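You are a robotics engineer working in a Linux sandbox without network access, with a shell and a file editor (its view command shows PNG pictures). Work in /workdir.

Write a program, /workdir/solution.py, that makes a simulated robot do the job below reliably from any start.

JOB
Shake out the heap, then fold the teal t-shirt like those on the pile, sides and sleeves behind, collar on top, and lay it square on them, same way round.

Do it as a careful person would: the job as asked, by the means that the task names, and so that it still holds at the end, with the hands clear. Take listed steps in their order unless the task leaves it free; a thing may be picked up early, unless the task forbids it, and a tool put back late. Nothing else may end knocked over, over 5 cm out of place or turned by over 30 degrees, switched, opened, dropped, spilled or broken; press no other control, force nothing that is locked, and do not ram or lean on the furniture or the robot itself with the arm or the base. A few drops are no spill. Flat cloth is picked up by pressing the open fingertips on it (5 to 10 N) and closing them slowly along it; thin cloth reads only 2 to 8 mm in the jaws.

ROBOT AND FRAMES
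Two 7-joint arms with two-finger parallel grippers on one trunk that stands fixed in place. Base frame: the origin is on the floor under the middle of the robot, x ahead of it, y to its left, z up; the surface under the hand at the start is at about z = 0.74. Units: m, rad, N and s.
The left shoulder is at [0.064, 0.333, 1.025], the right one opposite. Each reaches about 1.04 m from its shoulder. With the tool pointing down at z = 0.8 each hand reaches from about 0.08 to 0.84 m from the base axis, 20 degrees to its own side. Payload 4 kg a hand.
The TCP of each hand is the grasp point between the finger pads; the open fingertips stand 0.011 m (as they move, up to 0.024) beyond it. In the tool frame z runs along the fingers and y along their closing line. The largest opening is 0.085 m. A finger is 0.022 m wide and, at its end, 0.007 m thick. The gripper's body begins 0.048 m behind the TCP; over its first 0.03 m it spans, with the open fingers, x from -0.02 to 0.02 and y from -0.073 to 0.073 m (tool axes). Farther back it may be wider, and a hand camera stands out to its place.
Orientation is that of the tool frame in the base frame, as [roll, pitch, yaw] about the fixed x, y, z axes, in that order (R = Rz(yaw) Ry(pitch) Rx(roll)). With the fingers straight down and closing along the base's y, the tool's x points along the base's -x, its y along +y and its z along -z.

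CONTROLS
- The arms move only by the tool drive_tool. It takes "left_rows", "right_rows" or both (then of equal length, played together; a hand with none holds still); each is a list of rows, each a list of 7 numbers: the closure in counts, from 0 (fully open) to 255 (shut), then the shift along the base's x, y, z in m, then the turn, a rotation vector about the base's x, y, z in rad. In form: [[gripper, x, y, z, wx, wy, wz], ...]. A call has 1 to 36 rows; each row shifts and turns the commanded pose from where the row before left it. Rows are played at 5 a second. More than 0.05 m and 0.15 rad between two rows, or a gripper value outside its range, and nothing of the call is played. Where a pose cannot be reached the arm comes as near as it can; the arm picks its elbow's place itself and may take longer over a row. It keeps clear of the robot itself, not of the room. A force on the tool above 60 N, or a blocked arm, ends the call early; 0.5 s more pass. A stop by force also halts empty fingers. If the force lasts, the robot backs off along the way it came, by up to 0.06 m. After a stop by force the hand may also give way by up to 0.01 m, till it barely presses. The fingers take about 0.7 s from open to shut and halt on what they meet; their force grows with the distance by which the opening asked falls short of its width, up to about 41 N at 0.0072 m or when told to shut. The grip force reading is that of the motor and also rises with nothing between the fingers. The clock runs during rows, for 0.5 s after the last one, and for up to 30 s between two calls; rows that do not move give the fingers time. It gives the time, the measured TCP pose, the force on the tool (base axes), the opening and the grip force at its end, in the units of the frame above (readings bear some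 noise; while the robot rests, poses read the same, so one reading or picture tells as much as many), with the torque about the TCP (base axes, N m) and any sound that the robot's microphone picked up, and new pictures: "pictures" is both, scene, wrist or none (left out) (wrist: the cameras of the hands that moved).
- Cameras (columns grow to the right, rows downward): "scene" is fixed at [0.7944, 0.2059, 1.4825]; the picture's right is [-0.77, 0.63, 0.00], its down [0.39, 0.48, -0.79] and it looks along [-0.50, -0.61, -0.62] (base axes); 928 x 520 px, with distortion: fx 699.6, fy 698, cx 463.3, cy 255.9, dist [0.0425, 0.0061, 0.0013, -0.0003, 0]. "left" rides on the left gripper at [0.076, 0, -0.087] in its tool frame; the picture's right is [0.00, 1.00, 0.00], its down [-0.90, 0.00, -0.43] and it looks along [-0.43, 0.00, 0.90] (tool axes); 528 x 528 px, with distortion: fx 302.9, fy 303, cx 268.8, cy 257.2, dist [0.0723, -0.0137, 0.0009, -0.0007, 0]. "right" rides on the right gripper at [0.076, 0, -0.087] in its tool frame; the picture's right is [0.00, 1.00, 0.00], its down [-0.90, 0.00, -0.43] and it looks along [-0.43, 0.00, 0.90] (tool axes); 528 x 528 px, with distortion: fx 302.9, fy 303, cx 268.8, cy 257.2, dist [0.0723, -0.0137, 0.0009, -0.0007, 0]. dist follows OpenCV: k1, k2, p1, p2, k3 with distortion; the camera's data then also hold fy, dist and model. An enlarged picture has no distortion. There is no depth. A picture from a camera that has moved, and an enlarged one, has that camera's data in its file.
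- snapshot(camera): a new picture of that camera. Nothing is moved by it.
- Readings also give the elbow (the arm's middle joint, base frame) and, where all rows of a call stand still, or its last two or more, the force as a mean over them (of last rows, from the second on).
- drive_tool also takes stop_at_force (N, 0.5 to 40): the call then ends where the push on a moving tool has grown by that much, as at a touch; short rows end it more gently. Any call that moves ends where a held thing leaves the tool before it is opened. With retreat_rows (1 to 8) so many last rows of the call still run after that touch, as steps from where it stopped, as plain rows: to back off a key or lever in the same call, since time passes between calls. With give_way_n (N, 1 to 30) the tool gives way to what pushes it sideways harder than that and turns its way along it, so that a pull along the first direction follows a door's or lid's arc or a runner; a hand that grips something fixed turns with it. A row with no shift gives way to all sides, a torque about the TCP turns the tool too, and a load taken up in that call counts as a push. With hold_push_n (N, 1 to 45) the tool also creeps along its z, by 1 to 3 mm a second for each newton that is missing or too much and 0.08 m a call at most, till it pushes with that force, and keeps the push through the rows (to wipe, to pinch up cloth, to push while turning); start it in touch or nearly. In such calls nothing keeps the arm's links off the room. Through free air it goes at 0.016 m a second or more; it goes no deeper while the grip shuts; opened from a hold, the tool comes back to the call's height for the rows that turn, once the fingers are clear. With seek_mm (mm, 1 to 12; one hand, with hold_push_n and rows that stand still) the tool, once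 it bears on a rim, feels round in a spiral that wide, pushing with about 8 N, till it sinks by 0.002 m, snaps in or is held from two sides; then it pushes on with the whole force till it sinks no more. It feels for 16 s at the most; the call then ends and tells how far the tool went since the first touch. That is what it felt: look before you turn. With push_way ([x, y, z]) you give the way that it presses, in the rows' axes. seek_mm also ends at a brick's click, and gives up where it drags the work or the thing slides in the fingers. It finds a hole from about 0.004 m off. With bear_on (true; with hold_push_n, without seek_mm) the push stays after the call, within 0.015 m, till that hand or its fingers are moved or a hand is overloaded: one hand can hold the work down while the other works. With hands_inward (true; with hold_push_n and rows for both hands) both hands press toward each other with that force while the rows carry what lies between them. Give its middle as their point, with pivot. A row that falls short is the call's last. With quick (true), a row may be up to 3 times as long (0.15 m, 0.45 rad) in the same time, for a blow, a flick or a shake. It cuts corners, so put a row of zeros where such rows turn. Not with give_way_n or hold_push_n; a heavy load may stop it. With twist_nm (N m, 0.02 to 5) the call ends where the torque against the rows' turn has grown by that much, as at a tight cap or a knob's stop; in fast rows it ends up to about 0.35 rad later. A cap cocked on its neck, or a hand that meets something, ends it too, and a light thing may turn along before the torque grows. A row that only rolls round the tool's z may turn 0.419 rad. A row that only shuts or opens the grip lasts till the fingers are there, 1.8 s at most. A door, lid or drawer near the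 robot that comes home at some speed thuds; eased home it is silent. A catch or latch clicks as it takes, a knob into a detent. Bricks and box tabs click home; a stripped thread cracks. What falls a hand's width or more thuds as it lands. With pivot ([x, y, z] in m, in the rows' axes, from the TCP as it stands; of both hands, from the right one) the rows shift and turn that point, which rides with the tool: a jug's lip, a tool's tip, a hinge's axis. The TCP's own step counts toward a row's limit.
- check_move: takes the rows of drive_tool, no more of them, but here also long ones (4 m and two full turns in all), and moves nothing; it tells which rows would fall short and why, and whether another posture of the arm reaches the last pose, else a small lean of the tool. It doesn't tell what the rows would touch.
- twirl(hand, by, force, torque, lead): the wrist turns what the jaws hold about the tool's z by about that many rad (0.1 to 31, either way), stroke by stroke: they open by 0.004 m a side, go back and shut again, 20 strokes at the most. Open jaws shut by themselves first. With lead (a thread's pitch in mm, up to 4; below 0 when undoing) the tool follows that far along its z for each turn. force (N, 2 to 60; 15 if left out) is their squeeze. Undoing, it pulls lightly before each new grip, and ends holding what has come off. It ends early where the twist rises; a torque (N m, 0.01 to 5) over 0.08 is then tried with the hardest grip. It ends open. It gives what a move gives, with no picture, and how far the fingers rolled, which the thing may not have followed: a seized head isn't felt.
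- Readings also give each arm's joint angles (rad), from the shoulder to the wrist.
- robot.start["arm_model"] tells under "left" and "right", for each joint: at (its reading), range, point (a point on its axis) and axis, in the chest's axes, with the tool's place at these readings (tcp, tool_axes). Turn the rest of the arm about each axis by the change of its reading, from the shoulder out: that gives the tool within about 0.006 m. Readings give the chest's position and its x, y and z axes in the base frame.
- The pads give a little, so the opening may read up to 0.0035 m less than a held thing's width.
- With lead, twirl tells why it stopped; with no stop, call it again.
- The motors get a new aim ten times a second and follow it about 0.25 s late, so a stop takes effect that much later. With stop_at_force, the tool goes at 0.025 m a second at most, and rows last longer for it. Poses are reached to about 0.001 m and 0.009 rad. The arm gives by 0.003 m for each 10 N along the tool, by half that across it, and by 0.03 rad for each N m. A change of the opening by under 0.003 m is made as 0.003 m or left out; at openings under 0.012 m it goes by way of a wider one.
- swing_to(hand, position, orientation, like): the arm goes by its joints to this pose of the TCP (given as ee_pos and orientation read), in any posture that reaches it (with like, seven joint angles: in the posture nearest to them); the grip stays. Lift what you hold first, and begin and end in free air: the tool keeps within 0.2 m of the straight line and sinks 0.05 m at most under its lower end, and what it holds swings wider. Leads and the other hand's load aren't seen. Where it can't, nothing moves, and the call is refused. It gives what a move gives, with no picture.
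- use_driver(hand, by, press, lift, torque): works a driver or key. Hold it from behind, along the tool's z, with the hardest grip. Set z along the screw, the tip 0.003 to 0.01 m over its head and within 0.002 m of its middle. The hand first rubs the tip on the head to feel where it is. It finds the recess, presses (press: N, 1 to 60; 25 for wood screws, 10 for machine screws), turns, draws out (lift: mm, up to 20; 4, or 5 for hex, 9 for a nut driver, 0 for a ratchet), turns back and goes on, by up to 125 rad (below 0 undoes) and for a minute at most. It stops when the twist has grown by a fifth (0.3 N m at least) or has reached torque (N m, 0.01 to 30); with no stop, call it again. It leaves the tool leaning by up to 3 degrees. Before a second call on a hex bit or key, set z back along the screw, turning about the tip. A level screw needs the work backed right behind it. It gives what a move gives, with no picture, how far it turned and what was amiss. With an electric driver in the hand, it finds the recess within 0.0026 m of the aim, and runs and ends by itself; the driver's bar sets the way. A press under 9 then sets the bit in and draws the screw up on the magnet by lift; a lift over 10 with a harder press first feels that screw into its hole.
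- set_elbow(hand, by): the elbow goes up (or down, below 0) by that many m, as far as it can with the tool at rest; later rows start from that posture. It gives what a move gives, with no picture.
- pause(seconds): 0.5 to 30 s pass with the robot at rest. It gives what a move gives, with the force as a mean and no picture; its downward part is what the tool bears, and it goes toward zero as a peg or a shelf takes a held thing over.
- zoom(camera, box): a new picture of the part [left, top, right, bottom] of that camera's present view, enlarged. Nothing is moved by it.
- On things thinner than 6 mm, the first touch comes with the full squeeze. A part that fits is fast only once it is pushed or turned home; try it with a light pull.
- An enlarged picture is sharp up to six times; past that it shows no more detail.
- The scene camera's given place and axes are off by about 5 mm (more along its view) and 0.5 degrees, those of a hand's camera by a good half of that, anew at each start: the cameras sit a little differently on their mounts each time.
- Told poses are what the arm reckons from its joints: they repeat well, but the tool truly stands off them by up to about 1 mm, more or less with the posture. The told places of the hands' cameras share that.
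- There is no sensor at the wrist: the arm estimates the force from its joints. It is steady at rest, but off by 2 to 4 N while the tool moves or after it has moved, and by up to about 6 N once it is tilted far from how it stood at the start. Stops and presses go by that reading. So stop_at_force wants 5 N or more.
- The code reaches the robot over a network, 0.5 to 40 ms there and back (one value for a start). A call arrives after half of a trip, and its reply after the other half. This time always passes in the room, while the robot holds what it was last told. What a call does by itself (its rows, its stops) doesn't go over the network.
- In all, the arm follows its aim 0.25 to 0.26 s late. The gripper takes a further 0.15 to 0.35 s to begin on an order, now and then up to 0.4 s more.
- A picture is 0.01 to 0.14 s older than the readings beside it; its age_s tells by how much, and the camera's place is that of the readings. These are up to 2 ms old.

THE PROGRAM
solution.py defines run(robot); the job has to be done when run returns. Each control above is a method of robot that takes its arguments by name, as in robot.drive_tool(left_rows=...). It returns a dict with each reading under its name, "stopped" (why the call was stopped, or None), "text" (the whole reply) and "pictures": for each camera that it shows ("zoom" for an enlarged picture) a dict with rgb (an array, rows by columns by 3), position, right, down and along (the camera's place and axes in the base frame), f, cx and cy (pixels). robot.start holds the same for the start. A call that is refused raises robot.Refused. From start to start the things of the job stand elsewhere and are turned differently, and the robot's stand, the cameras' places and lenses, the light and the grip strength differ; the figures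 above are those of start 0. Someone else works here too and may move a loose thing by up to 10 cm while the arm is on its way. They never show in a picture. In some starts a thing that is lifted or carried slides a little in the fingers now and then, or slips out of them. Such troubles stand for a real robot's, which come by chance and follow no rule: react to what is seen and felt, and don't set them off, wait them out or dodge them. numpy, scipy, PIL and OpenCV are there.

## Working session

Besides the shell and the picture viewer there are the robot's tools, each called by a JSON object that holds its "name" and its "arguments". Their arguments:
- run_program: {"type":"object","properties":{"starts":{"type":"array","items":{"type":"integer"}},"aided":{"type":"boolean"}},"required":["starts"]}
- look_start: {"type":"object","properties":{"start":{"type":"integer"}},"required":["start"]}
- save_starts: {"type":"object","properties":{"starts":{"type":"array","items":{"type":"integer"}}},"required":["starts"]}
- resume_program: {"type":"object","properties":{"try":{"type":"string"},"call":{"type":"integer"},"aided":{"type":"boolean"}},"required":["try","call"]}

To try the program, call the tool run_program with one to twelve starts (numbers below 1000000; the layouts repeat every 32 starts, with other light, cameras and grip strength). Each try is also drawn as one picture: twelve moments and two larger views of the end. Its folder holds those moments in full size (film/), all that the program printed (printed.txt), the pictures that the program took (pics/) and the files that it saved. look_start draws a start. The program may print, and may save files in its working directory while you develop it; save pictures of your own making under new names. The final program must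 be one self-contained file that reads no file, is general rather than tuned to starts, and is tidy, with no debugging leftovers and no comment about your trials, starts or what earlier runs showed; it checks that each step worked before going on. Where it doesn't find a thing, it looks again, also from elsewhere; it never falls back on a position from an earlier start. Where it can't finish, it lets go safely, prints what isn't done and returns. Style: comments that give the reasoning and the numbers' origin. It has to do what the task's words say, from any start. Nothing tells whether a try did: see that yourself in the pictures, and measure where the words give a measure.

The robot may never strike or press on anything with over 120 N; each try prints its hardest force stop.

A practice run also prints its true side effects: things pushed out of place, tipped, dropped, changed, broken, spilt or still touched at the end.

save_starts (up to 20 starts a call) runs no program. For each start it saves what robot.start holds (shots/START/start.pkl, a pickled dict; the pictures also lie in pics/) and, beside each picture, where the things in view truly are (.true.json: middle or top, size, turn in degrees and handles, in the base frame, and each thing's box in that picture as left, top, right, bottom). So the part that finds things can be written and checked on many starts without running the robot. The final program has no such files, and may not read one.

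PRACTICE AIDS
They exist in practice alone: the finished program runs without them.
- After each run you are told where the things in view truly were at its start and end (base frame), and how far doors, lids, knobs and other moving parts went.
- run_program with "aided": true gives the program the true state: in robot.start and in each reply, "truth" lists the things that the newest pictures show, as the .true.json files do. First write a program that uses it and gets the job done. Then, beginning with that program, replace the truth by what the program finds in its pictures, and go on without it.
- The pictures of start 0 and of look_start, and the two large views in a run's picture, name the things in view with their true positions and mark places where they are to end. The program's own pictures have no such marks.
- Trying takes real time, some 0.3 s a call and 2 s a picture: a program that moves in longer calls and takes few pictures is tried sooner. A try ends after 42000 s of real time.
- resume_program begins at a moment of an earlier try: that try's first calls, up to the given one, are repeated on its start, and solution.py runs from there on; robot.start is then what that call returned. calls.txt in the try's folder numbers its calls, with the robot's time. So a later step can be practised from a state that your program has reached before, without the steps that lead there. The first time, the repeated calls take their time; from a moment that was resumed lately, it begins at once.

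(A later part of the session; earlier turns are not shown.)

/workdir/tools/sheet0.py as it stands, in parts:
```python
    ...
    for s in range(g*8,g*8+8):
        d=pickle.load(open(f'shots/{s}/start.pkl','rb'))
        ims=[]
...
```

View /workdir/v/starts0.png

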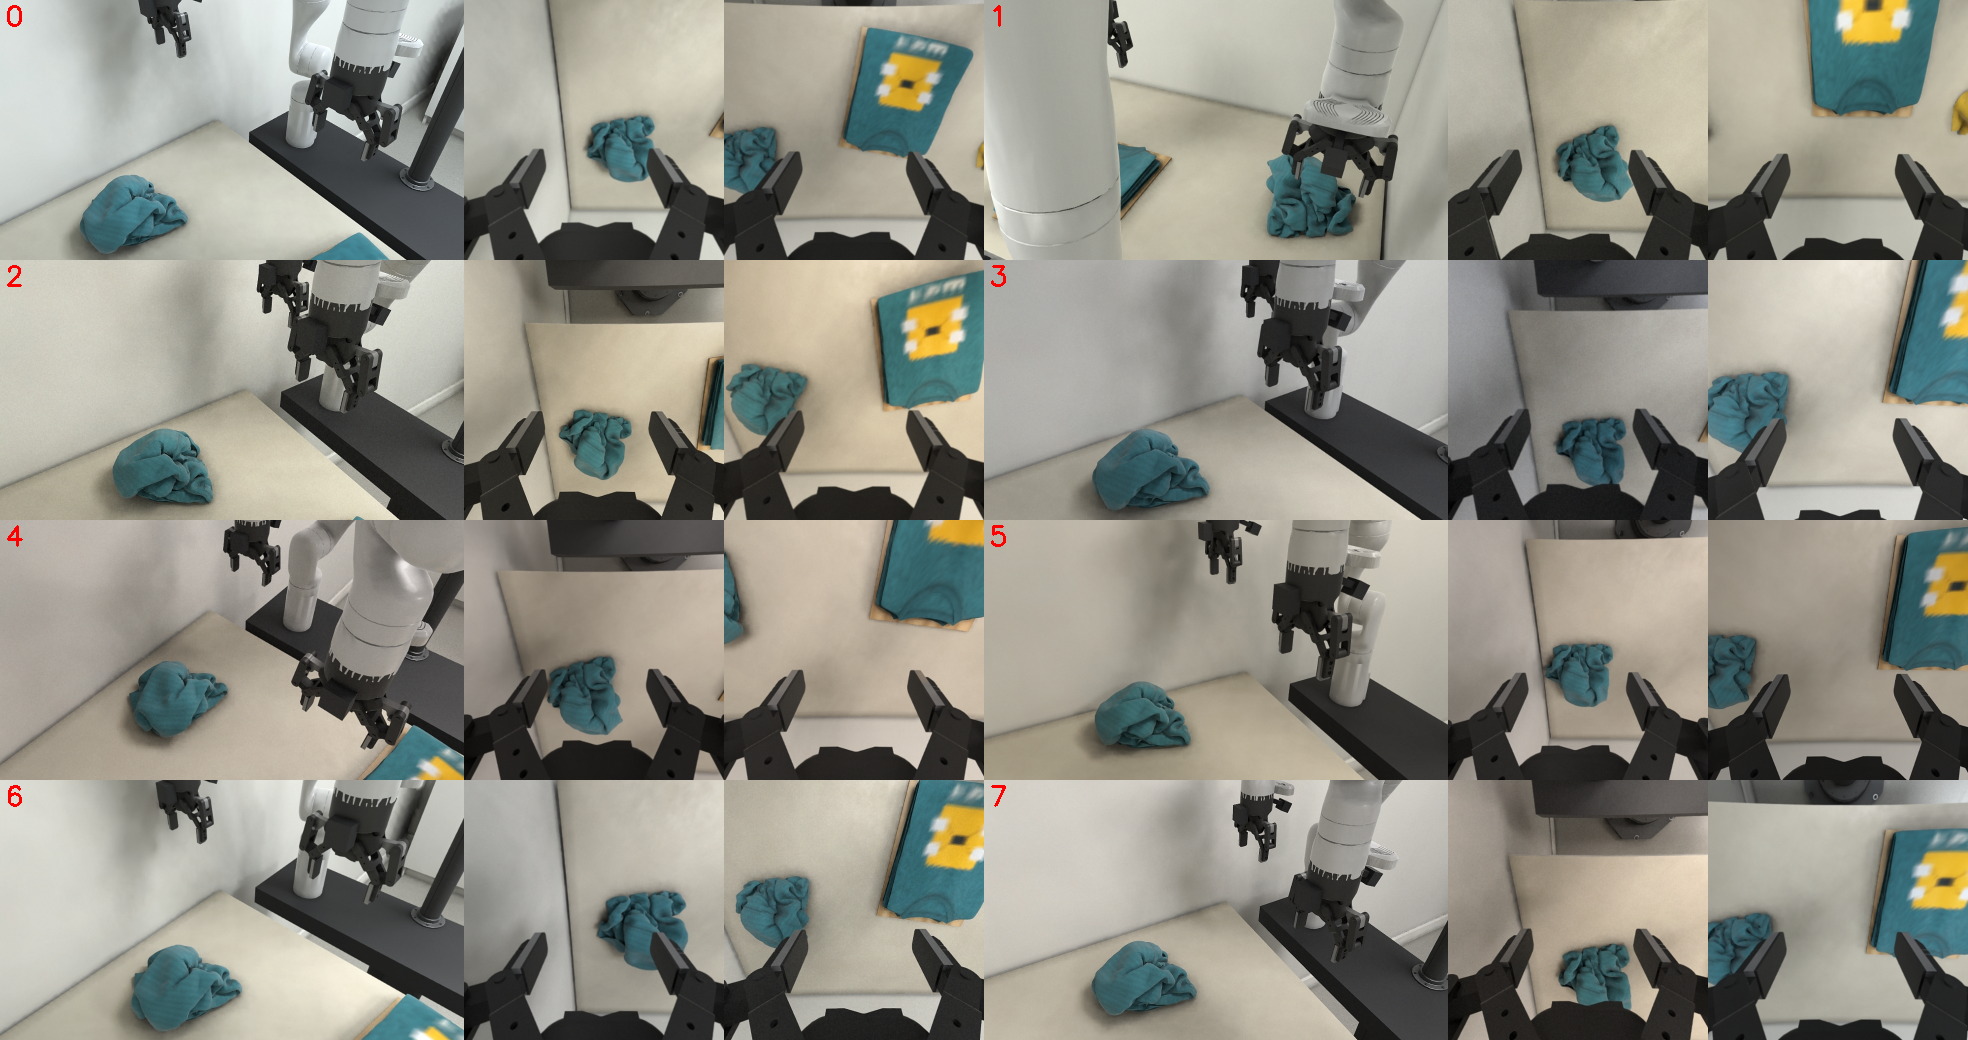

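View /workdir/v/starts1.png

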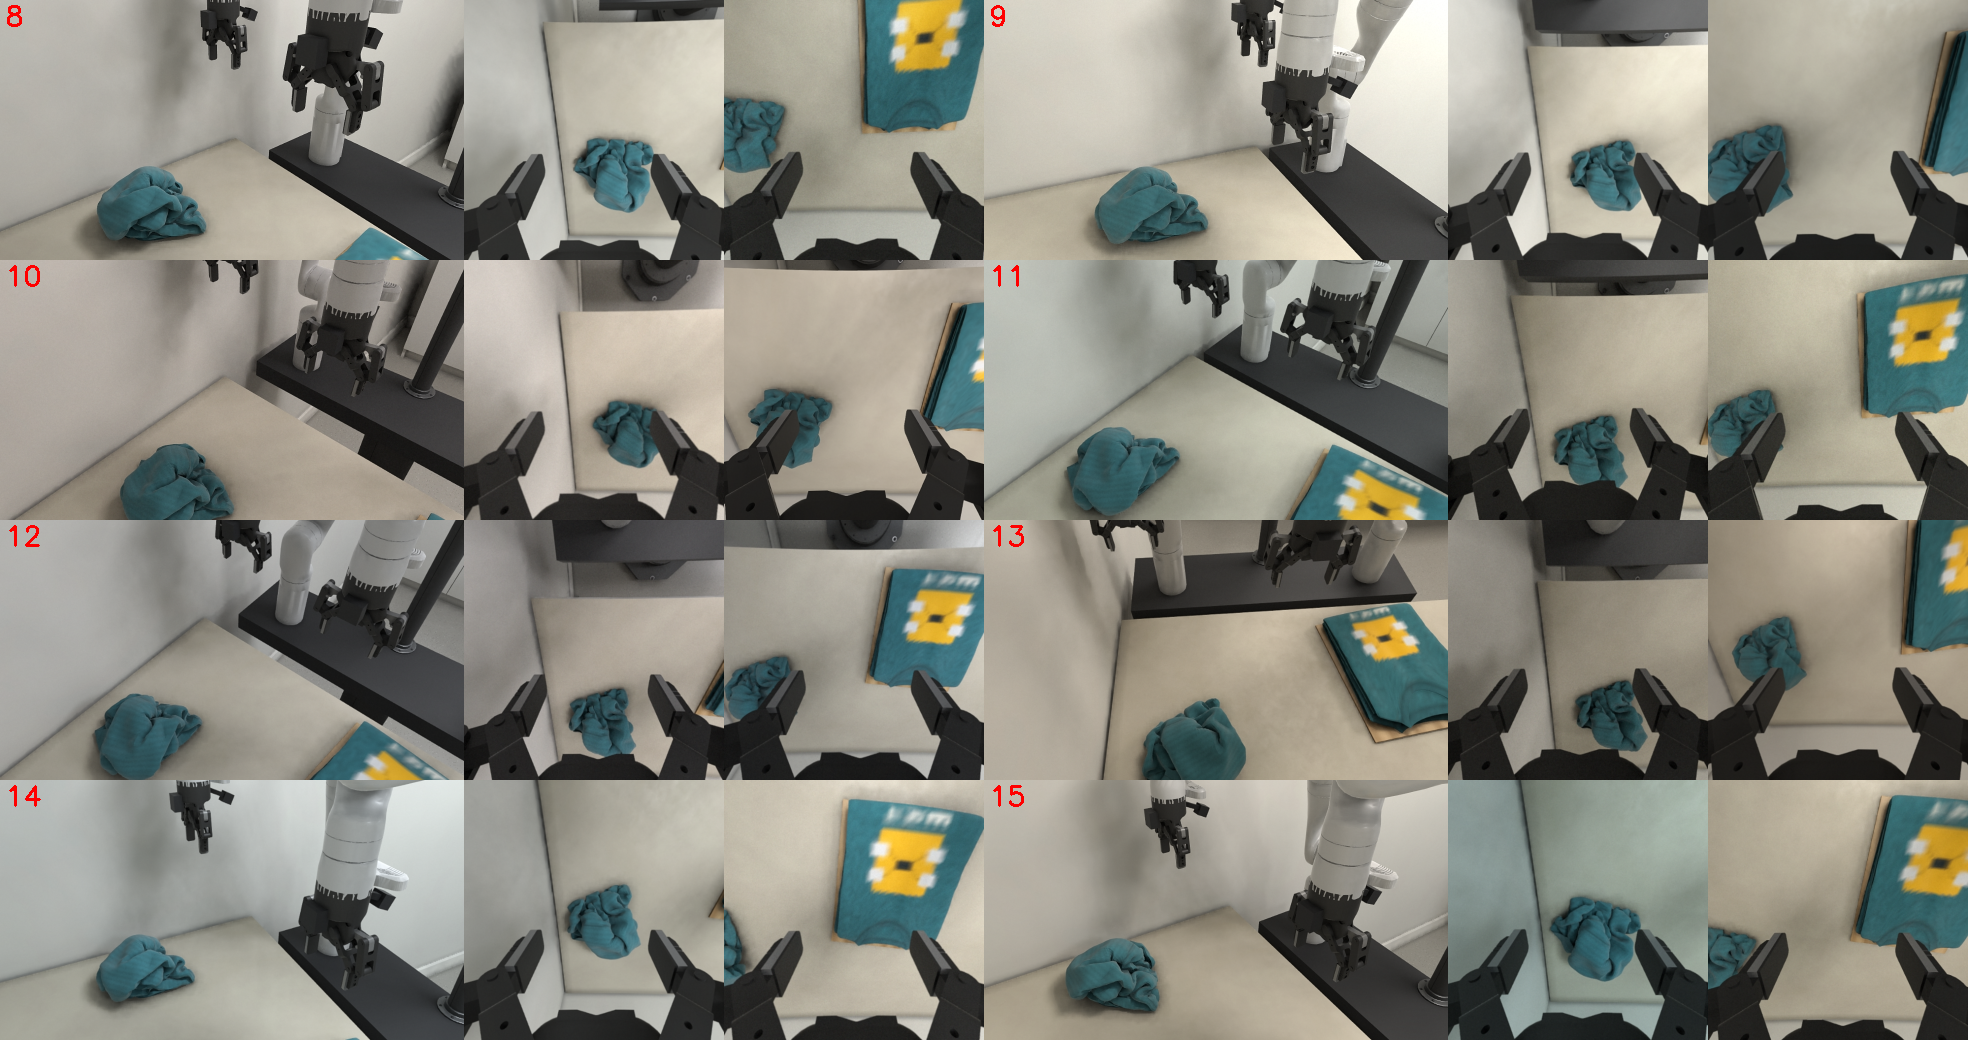

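View /workdir/v/starts3.png

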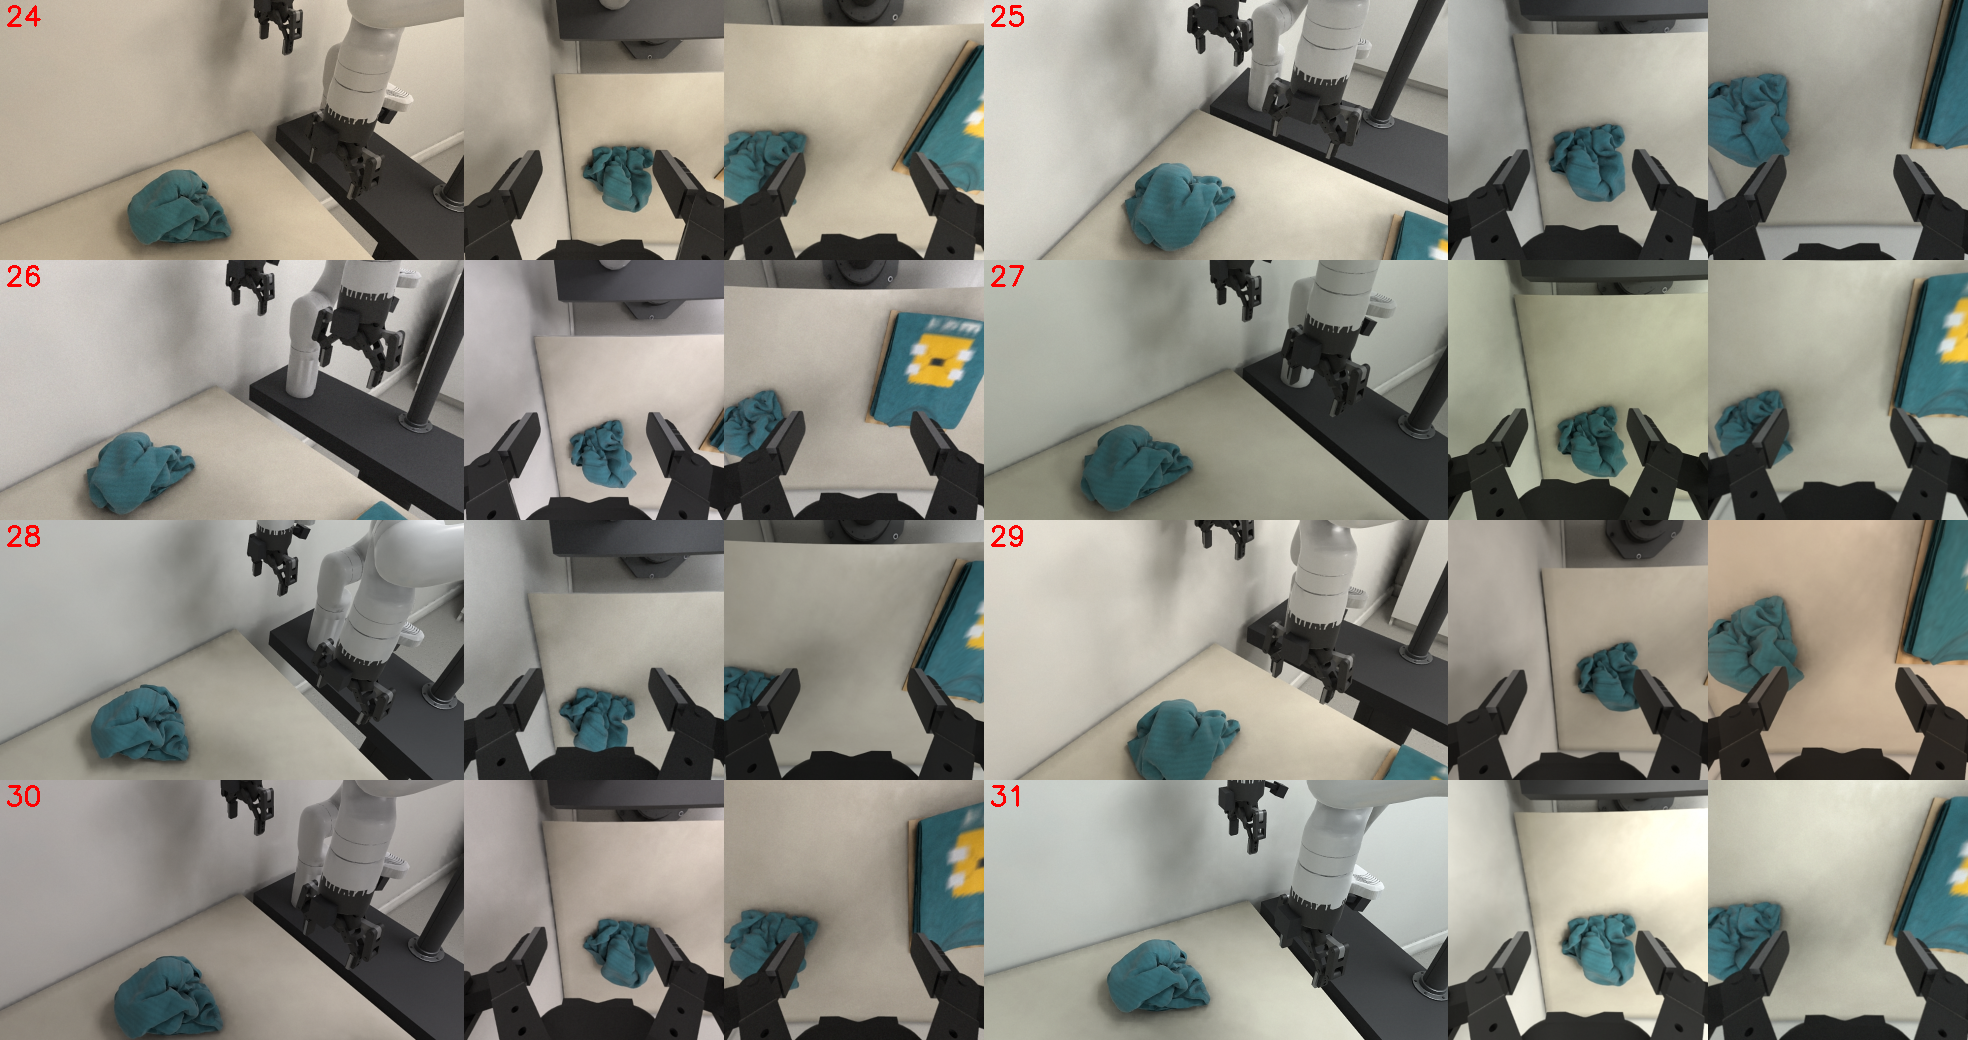

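```bash
cd /workdir; cat > solution.py <<'E'
import numpy as np, time, pickle
from scipy.spatial.transform import Rotation as Rot
def run(robot):
    st=dict(robot.start)
    def pose(h): return np.array(st[h+'_ee_pos']), Rot.from_euler('xyz',st[h+'_orientation'])
    def go(pics='none',**t):
        n=1;d={}
        for h,(p,R) in t.items():
            p0,R0=pose(h); d[h]=(np.array(p)-p0,(R*R0.inv()).as_rotvec())
            n=max(n,int(np.ceil(np.linalg.norm(d[h][0])/0.045)),int(np.ceil(np.linalg.norm(d[h][1])/0.14)))
        r=robot.drive_tool(pictures=pics,**{h+'_rows':[[0,*(a/n),*(b/n)]]*n for h,(a,b) in d.items()})
        st.update(r); print(r['text']); print('wall',time.time()-t0); return r
    t0=time.time()
    D=Rot.from_euler('xyz',[np.pi,0,np.pi])
    T=Rot.from_euler('y',25.5,degrees=True)*D
    out=[]
    out.append(go(pics='both',left=([0.45,0.35,1.35],T),right=([0.45,-0.25,1.35],T)))
    out.append(go(pics='both',left=([0.45,0.7,1.35],T),right=([0.45,-0.05,1.35],T)))
    out.append(go(pics='both',left=([0.45,0.4,1.35],Rot.from_euler('y',-30,degrees=True)*D),right=([0.45,-0.25,1.35],Rot.from_euler('y',-30,degrees=True)*D)))
    for z in (1.4,1.5,1.6,1.7):
        p,R=pose('right')
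        print(z,robot.check_move(right_rows=[[0,*(np.array([0.45,-0.25,z])-p),*(D*R.inv()).as_rotvec()]])['text'])
    pickle.dump(out,open('survey.pkl','wb'))
E
```

```text
(no output)
```

{"name": "run_program", "arguments": {"starts": [0], "aided": true}}

```text
start 0: the program ran to its end; ended at 10 s after 7 calls; force stops 0; side effects: none; picture: runs/004_start0/film.png
truly, at the start (base frame, m): teal t-shirt middle [0.63, -0.384, 0.786], its own corners (two of the hem, then the upper outer ends) [[0.527, -0.354, 0.742], [0.561, -0.368, 0.741], [0.539, -0.436, 0.77], [0.537, -0.422, 0.744]], the middle of its top edge [0.69, -0.398, 0.819], 13% lying open; folded teal t-shirt middle [0.44, 0.113, 0.775], turned -101.0 degrees; folded teal t-shirt middle [0.454, 0.104, 0.755], turned -103.0 degrees; stock board middle [0.448, 0.108, 0.743], turned -102.0 degrees
truly, at the end (base frame, m): teal t-shirt middle [0.63, -0.384, 0.786], its own corners (two of the hem, then the upper outer ends) [[0.527, -0.354, 0.742], [0.561, -0.368, 0.741], [0.539, -0.436, 0.77], [0.537, -0.422, 0.744]], the middle of its top edge [0.69, -0.398, 0.819], 13% lying open
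, 0.363, -0.239, 0.89, -0.009, 2.056, 2.616]
left_elbow: [0.203, 0.293, 1.419]
left hand out of reach, approached as far as the arm can: row 1 (row 1: joint 6 at its end (1 is at the shoulder); short by 0.032 m and 0.017 rad)
right_ee_pos: [0.4269, -0.3802, 1.2167]
right_orientation: [-3.14, -0.176, -3.14]
right_contact_force: [0.2, -2.0, -1.0]
right_moment: [0.46, -0.03, 0.0]
right_width: 0.0852
right_gripper_force: 0.0
right_joint angles: [-0.063, 0.298, 0.093, 0.967, 0.003, 2.051, -2.985]
right_elbow: [0.184, -0.343, 1.427]
right hand out of reach, approached as far as the arm can: row 1 (row 1: joint 6 at its end (1 is at the shoulder); short by 0.024 m and 0.017 rad)
left joints allow a turn about the tool's z of: [0.524, -5.76]
right joints allow a turn about the tool's z of: [0.175, -6.109]
chest position: [-0.0, 0.0, 1.0247]
chest axes: [[1.0, 0.0, 0.0], [0.0, 1.0, 0.0], [0.0, 0.0, 1.0]]
wall 15.441548585891724
time: 9.5
left_ee_pos: [0.4504, 0.3989, 1.3489]
left_orientation: [-3.136, 0.527, -3.136]
left_contact_force: [-2.7, 0.3, -0.2]
left_moment: [-0.01, -0.51, -0.07]
left_width: 0.0852
left_gripper_force: 0.1
left_joint angles: [-1.611, 0.267, -1.897, 1.014, 0.367, 1.665, 3.044]
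left_elbow: [0.042, 0.435, 1.4318]
right_ee_pos: [0.4506, -0.25, 1.3495]
right_orientation: [3.135, 0.525, 3.136]
right_contact_force: [0.7, -0.1, -1.4]
right_moment: [0.15, 0.0, -0.02]
right_width: 0.0852
right_gripper_force: 0.1
right_joint angles: [1.848, 0.253, 2.145, 1.052, -0.344, 1.691, -3.025]
right_elbow: [0.0441, -0.22, 1.431]
left joints allow a turn about the tool's z of: [0.349, -6.283]
right joints allow a turn about the tool's z of: [0.349, -6.283]
chest position: [-0.0, 0.0, 1.0247]
chest axes: [[1.0, 0.0, 0.0], [0.0, 1.0, 0.0], [0.0, 0.0, 1.0]]
wall 29.038333892822266
1.4 right hand would fall short: row 1 (row 1: joint 6, 7 at its end (1 is at the shoulder); short by 0.034 m and 0.349 rad; no clear posture reaches the last pose from here)
1.5 right hand would fall short: row 1 (row 1: joint 6, 7 at its end (1 is at the shoulder); short by 0.112 m and 0.419 rad; no clear posture reaches the last pose from here)
1.6 right hand would fall short: row 1 (row 1: joint 6, 7 at its end (1 is at the shoulder); short by 0.204 m and 0.436 rad; no clear posture reaches the last pose from here)
1.7 right hand would fall short: row 1 (row 1: joint 6, 7 at its end (1 is at the shoulder); short by 0.3 m and 0.454 rad; no clear posture reaches the last pose from here)
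```

```bash
cd /workdir; ls -R runs/004_start0 | head -60; cat runs/004_start0/calls.txt | cut -c1-300; grep -n "wall\|short" runs/004_start0/printed.txt | cut -c1-250
```

```text
runs/004_start0:
calls.txt
film
film.png
pics
printed.txt
solution.py
survey.pkl

runs/004_start0/film:
00_0s.png
01_0s.png
02_3s.png
03_3s.png
04_3s.png
05_4s.png
06_4s.png
07_10s.png
08_10s.png
09_10s.png
10_10s.png
11_10s.png

runs/004_start0/pics:
000_left.json
000_left.png
000_right.json
000_right.png
000_scene.json
000_scene.png
001_left.json
001_left.png
001_right.json
001_right.png
001_scene.json
001_scene.png
002_left.json
002_left.png
002_right.json
002_right.png
002_scene.json
002_scene.png
003_left.json
003_left.png
003_right.json
003_right.png
003_scene.json
003_scene.png
1 3.2 s drive_tool
2 4.2 s drive_tool
3 9.5 s drive_tool
4 9.6 s check_move
5 9.6 s check_move
6 9.6 s check_move
7 9.6 s check_move
10:left hand out of reach, approached as far as the arm can: row 5 (row 5: joint 6 at its end (1 is at the shoulder); short by 0.04 m and 0.035 rad)
19:right hand out of reach, approached as far as the arm can: row 5 (row 5: joint 6 at its end (1 is at the shoulder); short by 0.031 m and 0.052 rad)
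24:wall 10.136316537857056
34:left hand out of reach, approached as far as the arm can: row 1 (row 1: joint 6 at its end (1 is at the shoulder); short by 0.032 m and 0.017 rad)
43:right hand out of reach, approached as far as the arm can: row 1 (row 1: joint 6 at its end (1 is at the shoulder); short by 0.024 m and 0.017 rad)
48:wall 15.441548585891724
70:wall 29.038333892822266
71:1.4 right hand would fall short: row 1 (row 1: joint 6, 7 at its end (1 is at the shoulder); short by 0.034 m and 0.349 rad; no clear posture reaches the last pose from here)
72:1.5 right hand would fall short: row 1 (row 1: joint 6, 7 at its end (1 is at the shoulder); short by 0.112 m and 0.419 rad; no clear posture reaches the last pose from here)
73:1.6 right hand would fall short: row 1 (row 1: joint 6, 7 at its end (1 is at the shoulder); short by 0.204 m and 0.436 rad; no clear posture reaches the last pose from here)
74:1.7 right hand would fall short: row 1 (row 1: joint 6, 7 at its end (1 is at the shoulder); short by 0.3 m and 0.454 rad; no clear posture reaches the last pose from here)
```

View /workdir/runs/004_start0/film.png

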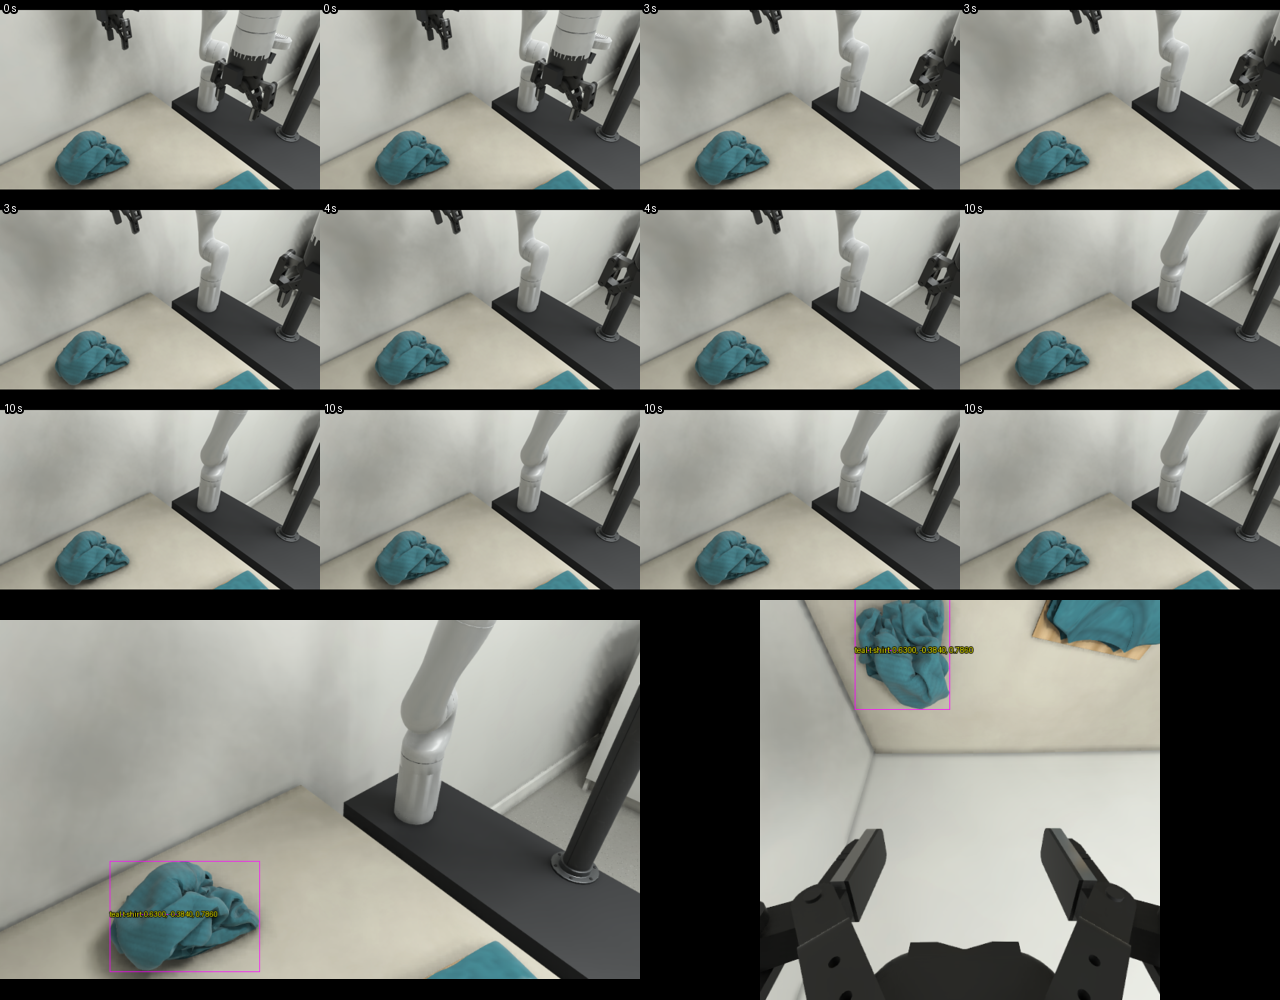

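```bash
cd /workdir; cat > tools/geo.py <<'E'
import numpy as np, cv2, json, pickle
def load(path):
    d=json.load(open(path.replace('.png','.json')))
    d={k:(np.array(v) if isinstance(v,list) else v) for k,v in d.items()}
    d['rgb']=cv2.imread(path)[:,:,::-1].copy()
    return d
def project(c,P):
    P=np.asarray(P,float)-c['position']
    z=P@c['along']; x=(P@c['right'])/z; y=(P@c['down'])/z
    k1,k2,p1,p2,k3=c.get('dist',np.zeros(5))
    r2=x*x+y*y; g=1+k1*r2+k2*r2*r2+k3*r2**3
    u=x*g+2*p1*x*y+p2*(r2+2*x*x); v=y*g+p1*(r2+2*y*y)+2*p2*x*y
    bad=(z<=0)|(r2>2.2)
    return np.stack([np.where(bad,-1e4,u*c['f']+c['cx']),np.where(bad,-1e4,v*c.get('fy',c['f'])+c['cy'])],-1)
def top(c,z=0.74,xr=(0,1.1),yr=(-0.8,1.0),res=0.002,mask_hand=True):
    xs=np.arange(xr[1],xr[0],-res); ys=np.arange(yr[1],yr[0],-res)
    X,Y=np.meshgrid(xs,ys,indexing='ij')
    uv=project(c,np.stack([X,Y,np.full_like(X,z)],-1)).astype(np.float32)
    im=cv2.remap(c['rgb'],uv[...,0],uv[...,1],cv2.INTER_LINEAR)
    return im,uv
def grid(im,xr,yr,res):
    im=im.copy()
    for x in np.arange(np.ceil(xr[0]*10)/10,xr[1],0.1):
        r=int((xr[1]-x)/res); cv2.line(im,(0,r),(8,r),(255,0,0),1); cv2.putText(im,f'{x:.1f}',(10,r+4),0,0.35,(255,0,0),1)
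        for y in np.arange(np.ceil(yr[0]*10)/10,yr[1],0.1):
            cv2.circle(im,(int((yr[1]-y)/res),r),1,(255,0,0),-1)
    for y in np.arange(np.ceil(yr[0]*10)/10,yr[1],0.1):
        c=int((yr[1]-y)/res); cv2.putText(im,f'{y:.1f}',(c-10,12),0,0.35,(255,0,0),1)
    return im
E
cat > /tmp/a.py <<'E'
import sys; sys.path.insert(0,'tools')
from geo import *
xr=(0,1.1);yr=(-0.8,1.1);res=0.002
acc=None
for n in ['003_left','003_right','001_right','001_left','002_left','000_right','000_left']:
    c=load(f'runs/004_start0/pics/{n}.png')
    im,uv=top(c,0.74,xr,yr,res)
    ok=(uv[...,0]>0)&(uv[...,0]<527)&(uv[...,1]>0)&((uv[...,1]<295)|((uv[...,1]<440)&(abs(uv[...,0]-268)<95)))
    if acc is None: acc=np.zeros_like(im)
    acc[ok]=im[ok]
cv2.imwrite('v/a.png',grid(acc,xr,yr,res)[:,:,::-1])
d=pickle.load(open('runs/004_start0/survey.pkl','rb'))
for r in d: print(r['truth'])
E
python3 /tmp/a.py
```

```text
[{'name': 'teal t-shirt', 'centre': [0.63, -0.384, 0.786], 'corners': [[0.523, -0.294, 0.755], [0.562, -0.488, 0.745], [0.69, -0.496, 0.749], [0.706, -0.288, 0.808]], 'top_z': 0.881, 'own_corners': [[0.527, -0.354, 0.742], [0.561, -0.368, 0.741], [0.539, -0.436, 0.77], [0.537, -0.422, 0.744]], 'lies_open': 0.13, 'neck': [0.69, -0.398, 0.819]}, {'name': 'folded teal t-shirt', 'centre': [0.44, 0.113, 0.775], 'size': [0.286, 0.372, 0.02], 'yaw': -101.0, 'tilt': 0, 'foot_top_z': [0.766, 0.785]}]
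[{'name': 'teal t-shirt', 'centre': [0.63, -0.384, 0.786], 'corners': [[0.523, -0.294, 0.755], [0.562, -0.488, 0.745], [0.69, -0.496, 0.749], [0.706, -0.288, 0.808]], 'top_z': 0.881, 'own_corners': [[0.527, -0.354, 0.742], [0.561, -0.368, 0.741], [0.539, -0.436, 0.77], [0.537, -0.422, 0.744]], 'lies_open': 0.13, 'neck': [0.69, -0.398, 0.819]}, {'name': 'folded teal t-shirt', 'centre': [0.44, 0.113, 0.775], 'size': [0.286, 0.372, 0.02], 'yaw': -101.0, 'tilt': 0, 'foot_top_z': [0.766, 0.785]}]
[{'name': 'teal t-shirt', 'centre': [0.63, -0.384, 0.786], 'corners': [[0.523, -0.294, 0.755], [0.562, -0.488, 0.745], [0.69, -0.496, 0.749], [0.706, -0.288, 0.808]], 'top_z': 0.881, 'own_corners': [[0.527, -0.354, 0.742], [0.561, -0.368, 0.741], [0.539, -0.436, 0.77], [0.537, -0.422, 0.744]], 'lies_open': 0.13, 'neck': [0.69, -0.398, 0.819]}]
```

View /workdir/v/a.png

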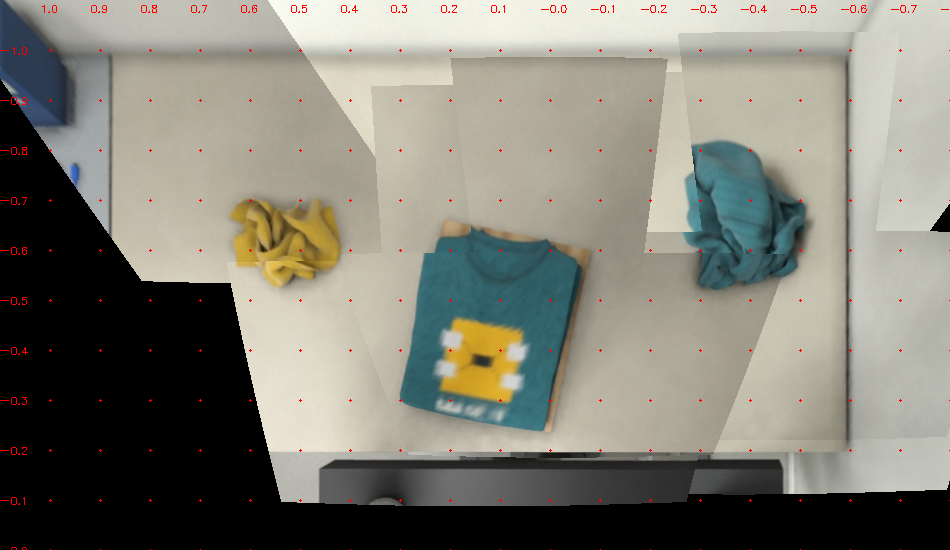

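```bash
cd /workdir; which gcc g++ cc clang tcc rustc go as ld; python3 --version; python3 - <<'E'
import pkgutil
print(sorted(m.name for m in pkgutil.iter_modules() if 'site-packages' in str(m.module_finder) or 'dist-packages' in str(m.module_finder)))
E
cat > /tmp/a.py <<'E'
import sys; sys.path.insert(0,'tools')
from geo import *
xr=(0.1,1.1);yr=(-0.8,0.6);res=0.0045
ims=[]
for s in range(32):
    d=pickle.load(open(f'shots/{s}/start.pkl','rb'))
    acc=None
    for n in ['scene','left','right']:
        c=d['pictures'][n]
        im,uv=top(c,0.74,xr,yr,res)
        if n=='scene': ok=(uv[...,0]>0)&(uv[...,0]<927)&(uv[...,1]>0)&(uv[...,1]<519)
        else: ok=(uv[...,0]>0)&(uv[...,0]<527)&(uv[...,1]>0)&((uv[...,1]<295)|((uv[...,1]<440)&(abs(uv[...,0]-268)<95)))
        if acc is None: acc=np.zeros_like(im)
        acc[ok]=im[ok]
    for x in np.arange(0.2,1.01,0.2):
        for y in np.arange(-0.6,0.61,0.2): cv2.circle(acc,(int((yr[1]-y)/res),int((xr[1]-x)/res)),1,(255,0,0),-1)
    cv2.putText(acc,str(s),(5,20),0,0.7,(255,0,0),2)
    ims.append(acc)
ims+= [ims[0]*0]*4
cv2.imwrite('v/a.png',np.vstack([np.hstack(ims[i:i+6]) for i in range(0,36,6)])[:,:,::-1])
for s in range(32):
    t=[t for t in json.load(open(f'shots/{s}/pics/000_right.true.json'))['things'] if t['name']=='teal t-shirt'][0]
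    c=np.array(t['centre']); n=np.array(t['neck'])-c; a=np.arctan2(n[1],n[0])
    R=np.array([[np.cos(a),np.sin(a),0],[-np.sin(a),np.cos(a),0],[0,0,1]])
    print(s,round(np.degrees(a)),np.round((np.array(t['own_corners'])-c)@R.T,3).tolist())
E
python3 /tmp/a.py
```

```text
Python 3.13.15
['OpenGL', 'PIL', 'absl', 'etils', 'fsspec', 'glfw', 'importlib_resources', 'mujoco', 'numpy', 'scipy', 'typing_extensions', 'zipp']
0 -13 [[-0.107, 0.006, -0.044], [-0.071, -0.0, -0.045], [-0.077, -0.071, -0.016], [-0.082, -0.058, -0.042]]
1 4 [[-0.107, 0.007, -0.044], [-0.07, 0.0, -0.045], [-0.077, -0.07, -0.016], [-0.082, -0.057, -0.042]]
2 -37 [[-0.107, 0.005, -0.044], [-0.071, 0.0, -0.045], [-0.077, -0.071, -0.016], [-0.081, -0.058, -0.042]]
3 -18 [[-0.108, 0.006, -0.044], [-0.071, -0.0, -0.045], [-0.077, -0.071, -0.016], [-0.081, -0.058, -0.042]]
4 -6 [[-0.107, 0.006, -0.044], [-0.07, 0.0, -0.045], [-0.077, -0.07, -0.016], [-0.081, -0.057, -0.042]]
5 -24 [[-0.107, 0.003, -0.044], [-0.071, -0.002, -0.045], [-0.076, -0.073, -0.016], [-0.081, -0.06, -0.042]]
6 -18 [[-0.107, 0.006, -0.044], [-0.071, -0.001, -0.045], [-0.077, -0.071, -0.016], [-0.082, -0.057, -0.042]]
7 -12 [[-0.107, 0.005, -0.044], [-0.071, -0.001, -0.045], [-0.077, -0.072, -0.016], [-0.082, -0.058, -0.042]]
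8 -29 [[-0.106, 0.005, -0.044], [-0.071, -0.001, -0.045], [-0.077, -0.071, -0.016], [-0.081, -0.057, -0.042]]
9 -6 [[-0.107, 0.006, -0.044], [-0.071, 0.0, -0.045], [-0.077, -0.071, -0.016], [-0.082, -0.057, -0.042]]
10 -38 [[-0.108, 0.006, -0.044], [-0.072, -0.0, -0.045], [-0.078, -0.071, -0.016], [-0.082, -0.057, -0.042]]
11 -3 [[-0.107, 0.005, -0.044], [-0.071, -0.001, -0.045], [-0.077, -0.072, -0.016], [-0.081, -0.059, -0.042]]
12 -5 [[-0.108, 0.005, -0.044], [-0.071, -0.001, -0.045], [-0.077, -0.071, -0.016], [-0.082, -0.058, -0.042]]
13 4 [[-0.107, 0.007, -0.044], [-0.071, 0.001, -0.045], [-0.078, -0.07, -0.016], [-0.082, -0.057, -0.042]]
14 -3 [[-0.107, 0.004, -0.044], [-0.071, -0.001, -0.045], [-0.077, -0.073, -0.016], [-0.081, -0.059, -0.042]]
15 -40 [[-0.107, 0.006, -0.044], [-0.072, 0.0, -0.045], [-0.077, -0.071, -0.016], [-0.082, -0.058, -0.042]]
16 -32 [[-0.107, 0.004, -0.044], [-0.071, -0.002, -0.045], [-0.076, -0.072, -0.016], [-0.081, -0.06, -0.042]]
17 -6 [[-0.107, 0.005, -0.044], [-0.071, -0.001, -0.045], [-0.076, -0.072, -0.016], [-0.081, -0.058, -0.042]]
18 -30 [[-0.108, 0.005, -0.044], [-0.071, -0.001, -0.045], [-0.077, -0.072, -0.016], [-0.082, -0.058, -0.042]]
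19 -5 [[-0.108, 0.005, -0.044], [-0.071, -0.001, -0.045], [-0.077, -0.071, -0.016], [-0.082, -0.059, -0.042]]
20 -44 [[-0.107, 0.007, -0.044], [-0.071, 0.001, -0.045], [-0.077, -0.07, -0.016], [-0.082, -0.056, -0.042]]
21 -27 [[-0.107, 0.006, -0.044], [-0.071, -0.001, -0.045], [-0.077, -0.071, -0.016], [-0.081, -0.058, -0.042]]
22 -34 [[-0.108, 0.006, -0.044], [-0.071, -0.001, -0.045], [-0.077, -0.071, -0.016], [-0.082, -0.057, -0.042]]
23 -7 [[-0.107, 0.006, -0.044], [-0.071, -0.0, -0.045], [-0.077, -0.07, -0.016], [-0.081, -0.057, -0.042]]
24 -25 [[-0.107, 0.005, -0.044], [-0.072, -0.0, -0.045], [-0.077, -0.071, -0.016], [-0.081, -0.058, -0.042]]
25 -14 [[-0.107, 0.004, -0.044], [-0.071, -0.001, -0.045], [-0.077, -0.073, -0.016], [-0.081, -0.059, -0.042]]
26 3 [[-0.107, 0.006, -0.044], [-0.071, -0.001, -0.045], [-0.076, -0.07, -0.016], [-0.081, -0.057, -0.042]]
27 -1 [[-0.108, 0.004, -0.044], [-0.071, -0.001, -0.045], [-0.077, -0.072, -0.016], [-0.082, -0.058, -0.042]]
28 -41 [[-0.107, 0.006, -0.044], [-0.072, -0.0, -0.045], [-0.078, -0.071, -0.016], [-0.082, -0.057, -0.042]]
29 1 [[-0.107, 0.004, -0.044], [-0.07, -0.002, -0.045], [-0.075, -0.073, -0.016], [-0.08, -0.059, -0.042]]
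30 -34 [[-0.107, 0.005, -0.044], [-0.071, -0.001, -0.045], [-0.077, -0.071, -0.016], [-0.082, -0.057, -0.042]]
31 -18 [[-0.107, 0.006, -0.044], [-0.071, -0.001, -0.045], [-0.077, -0.071, -0.016], [-0.082, -0.057, -0.042]]which: no gcc in (/usr/local/sbin:/usr/local/bin:/usr/sbin:/usr/bin:/sbin:/bin)
which: no g++ in (/usr/local/sbin:/usr/local/bin:/usr/sbin:/usr/bin:/sbin:/bin)
which: no cc in (/usr/local/sbin:/usr/local/bin:/usr/sbin:/usr/bin:/sbin:/bin)
which: no clang in (/usr/local/sbin:/usr/local/bin:/usr/sbin:/usr/bin:/sbin:/bin)
which: no tcc in (/usr/local/sbin:/usr/local/bin:/usr/sbin:/usr/bin:/sbin:/bin)
which: no rustc in (/usr/local/sbin:/usr/local/bin:/usr/sbin:/usr/bin:/sbin:/bin)
which: no go in (/usr/local/sbin:/usr/local/bin:/usr/sbin:/usr/bin:/sbin:/bin)
which: no as in (/usr/local/sbin:/usr/local/bin:/usr/sbin:/usr/bin:/sbin:/bin)
which: no ld in (/usr/local/sbin:/usr/local/bin:/usr/sbin:/usr/bin:/sbin:/bin)
```

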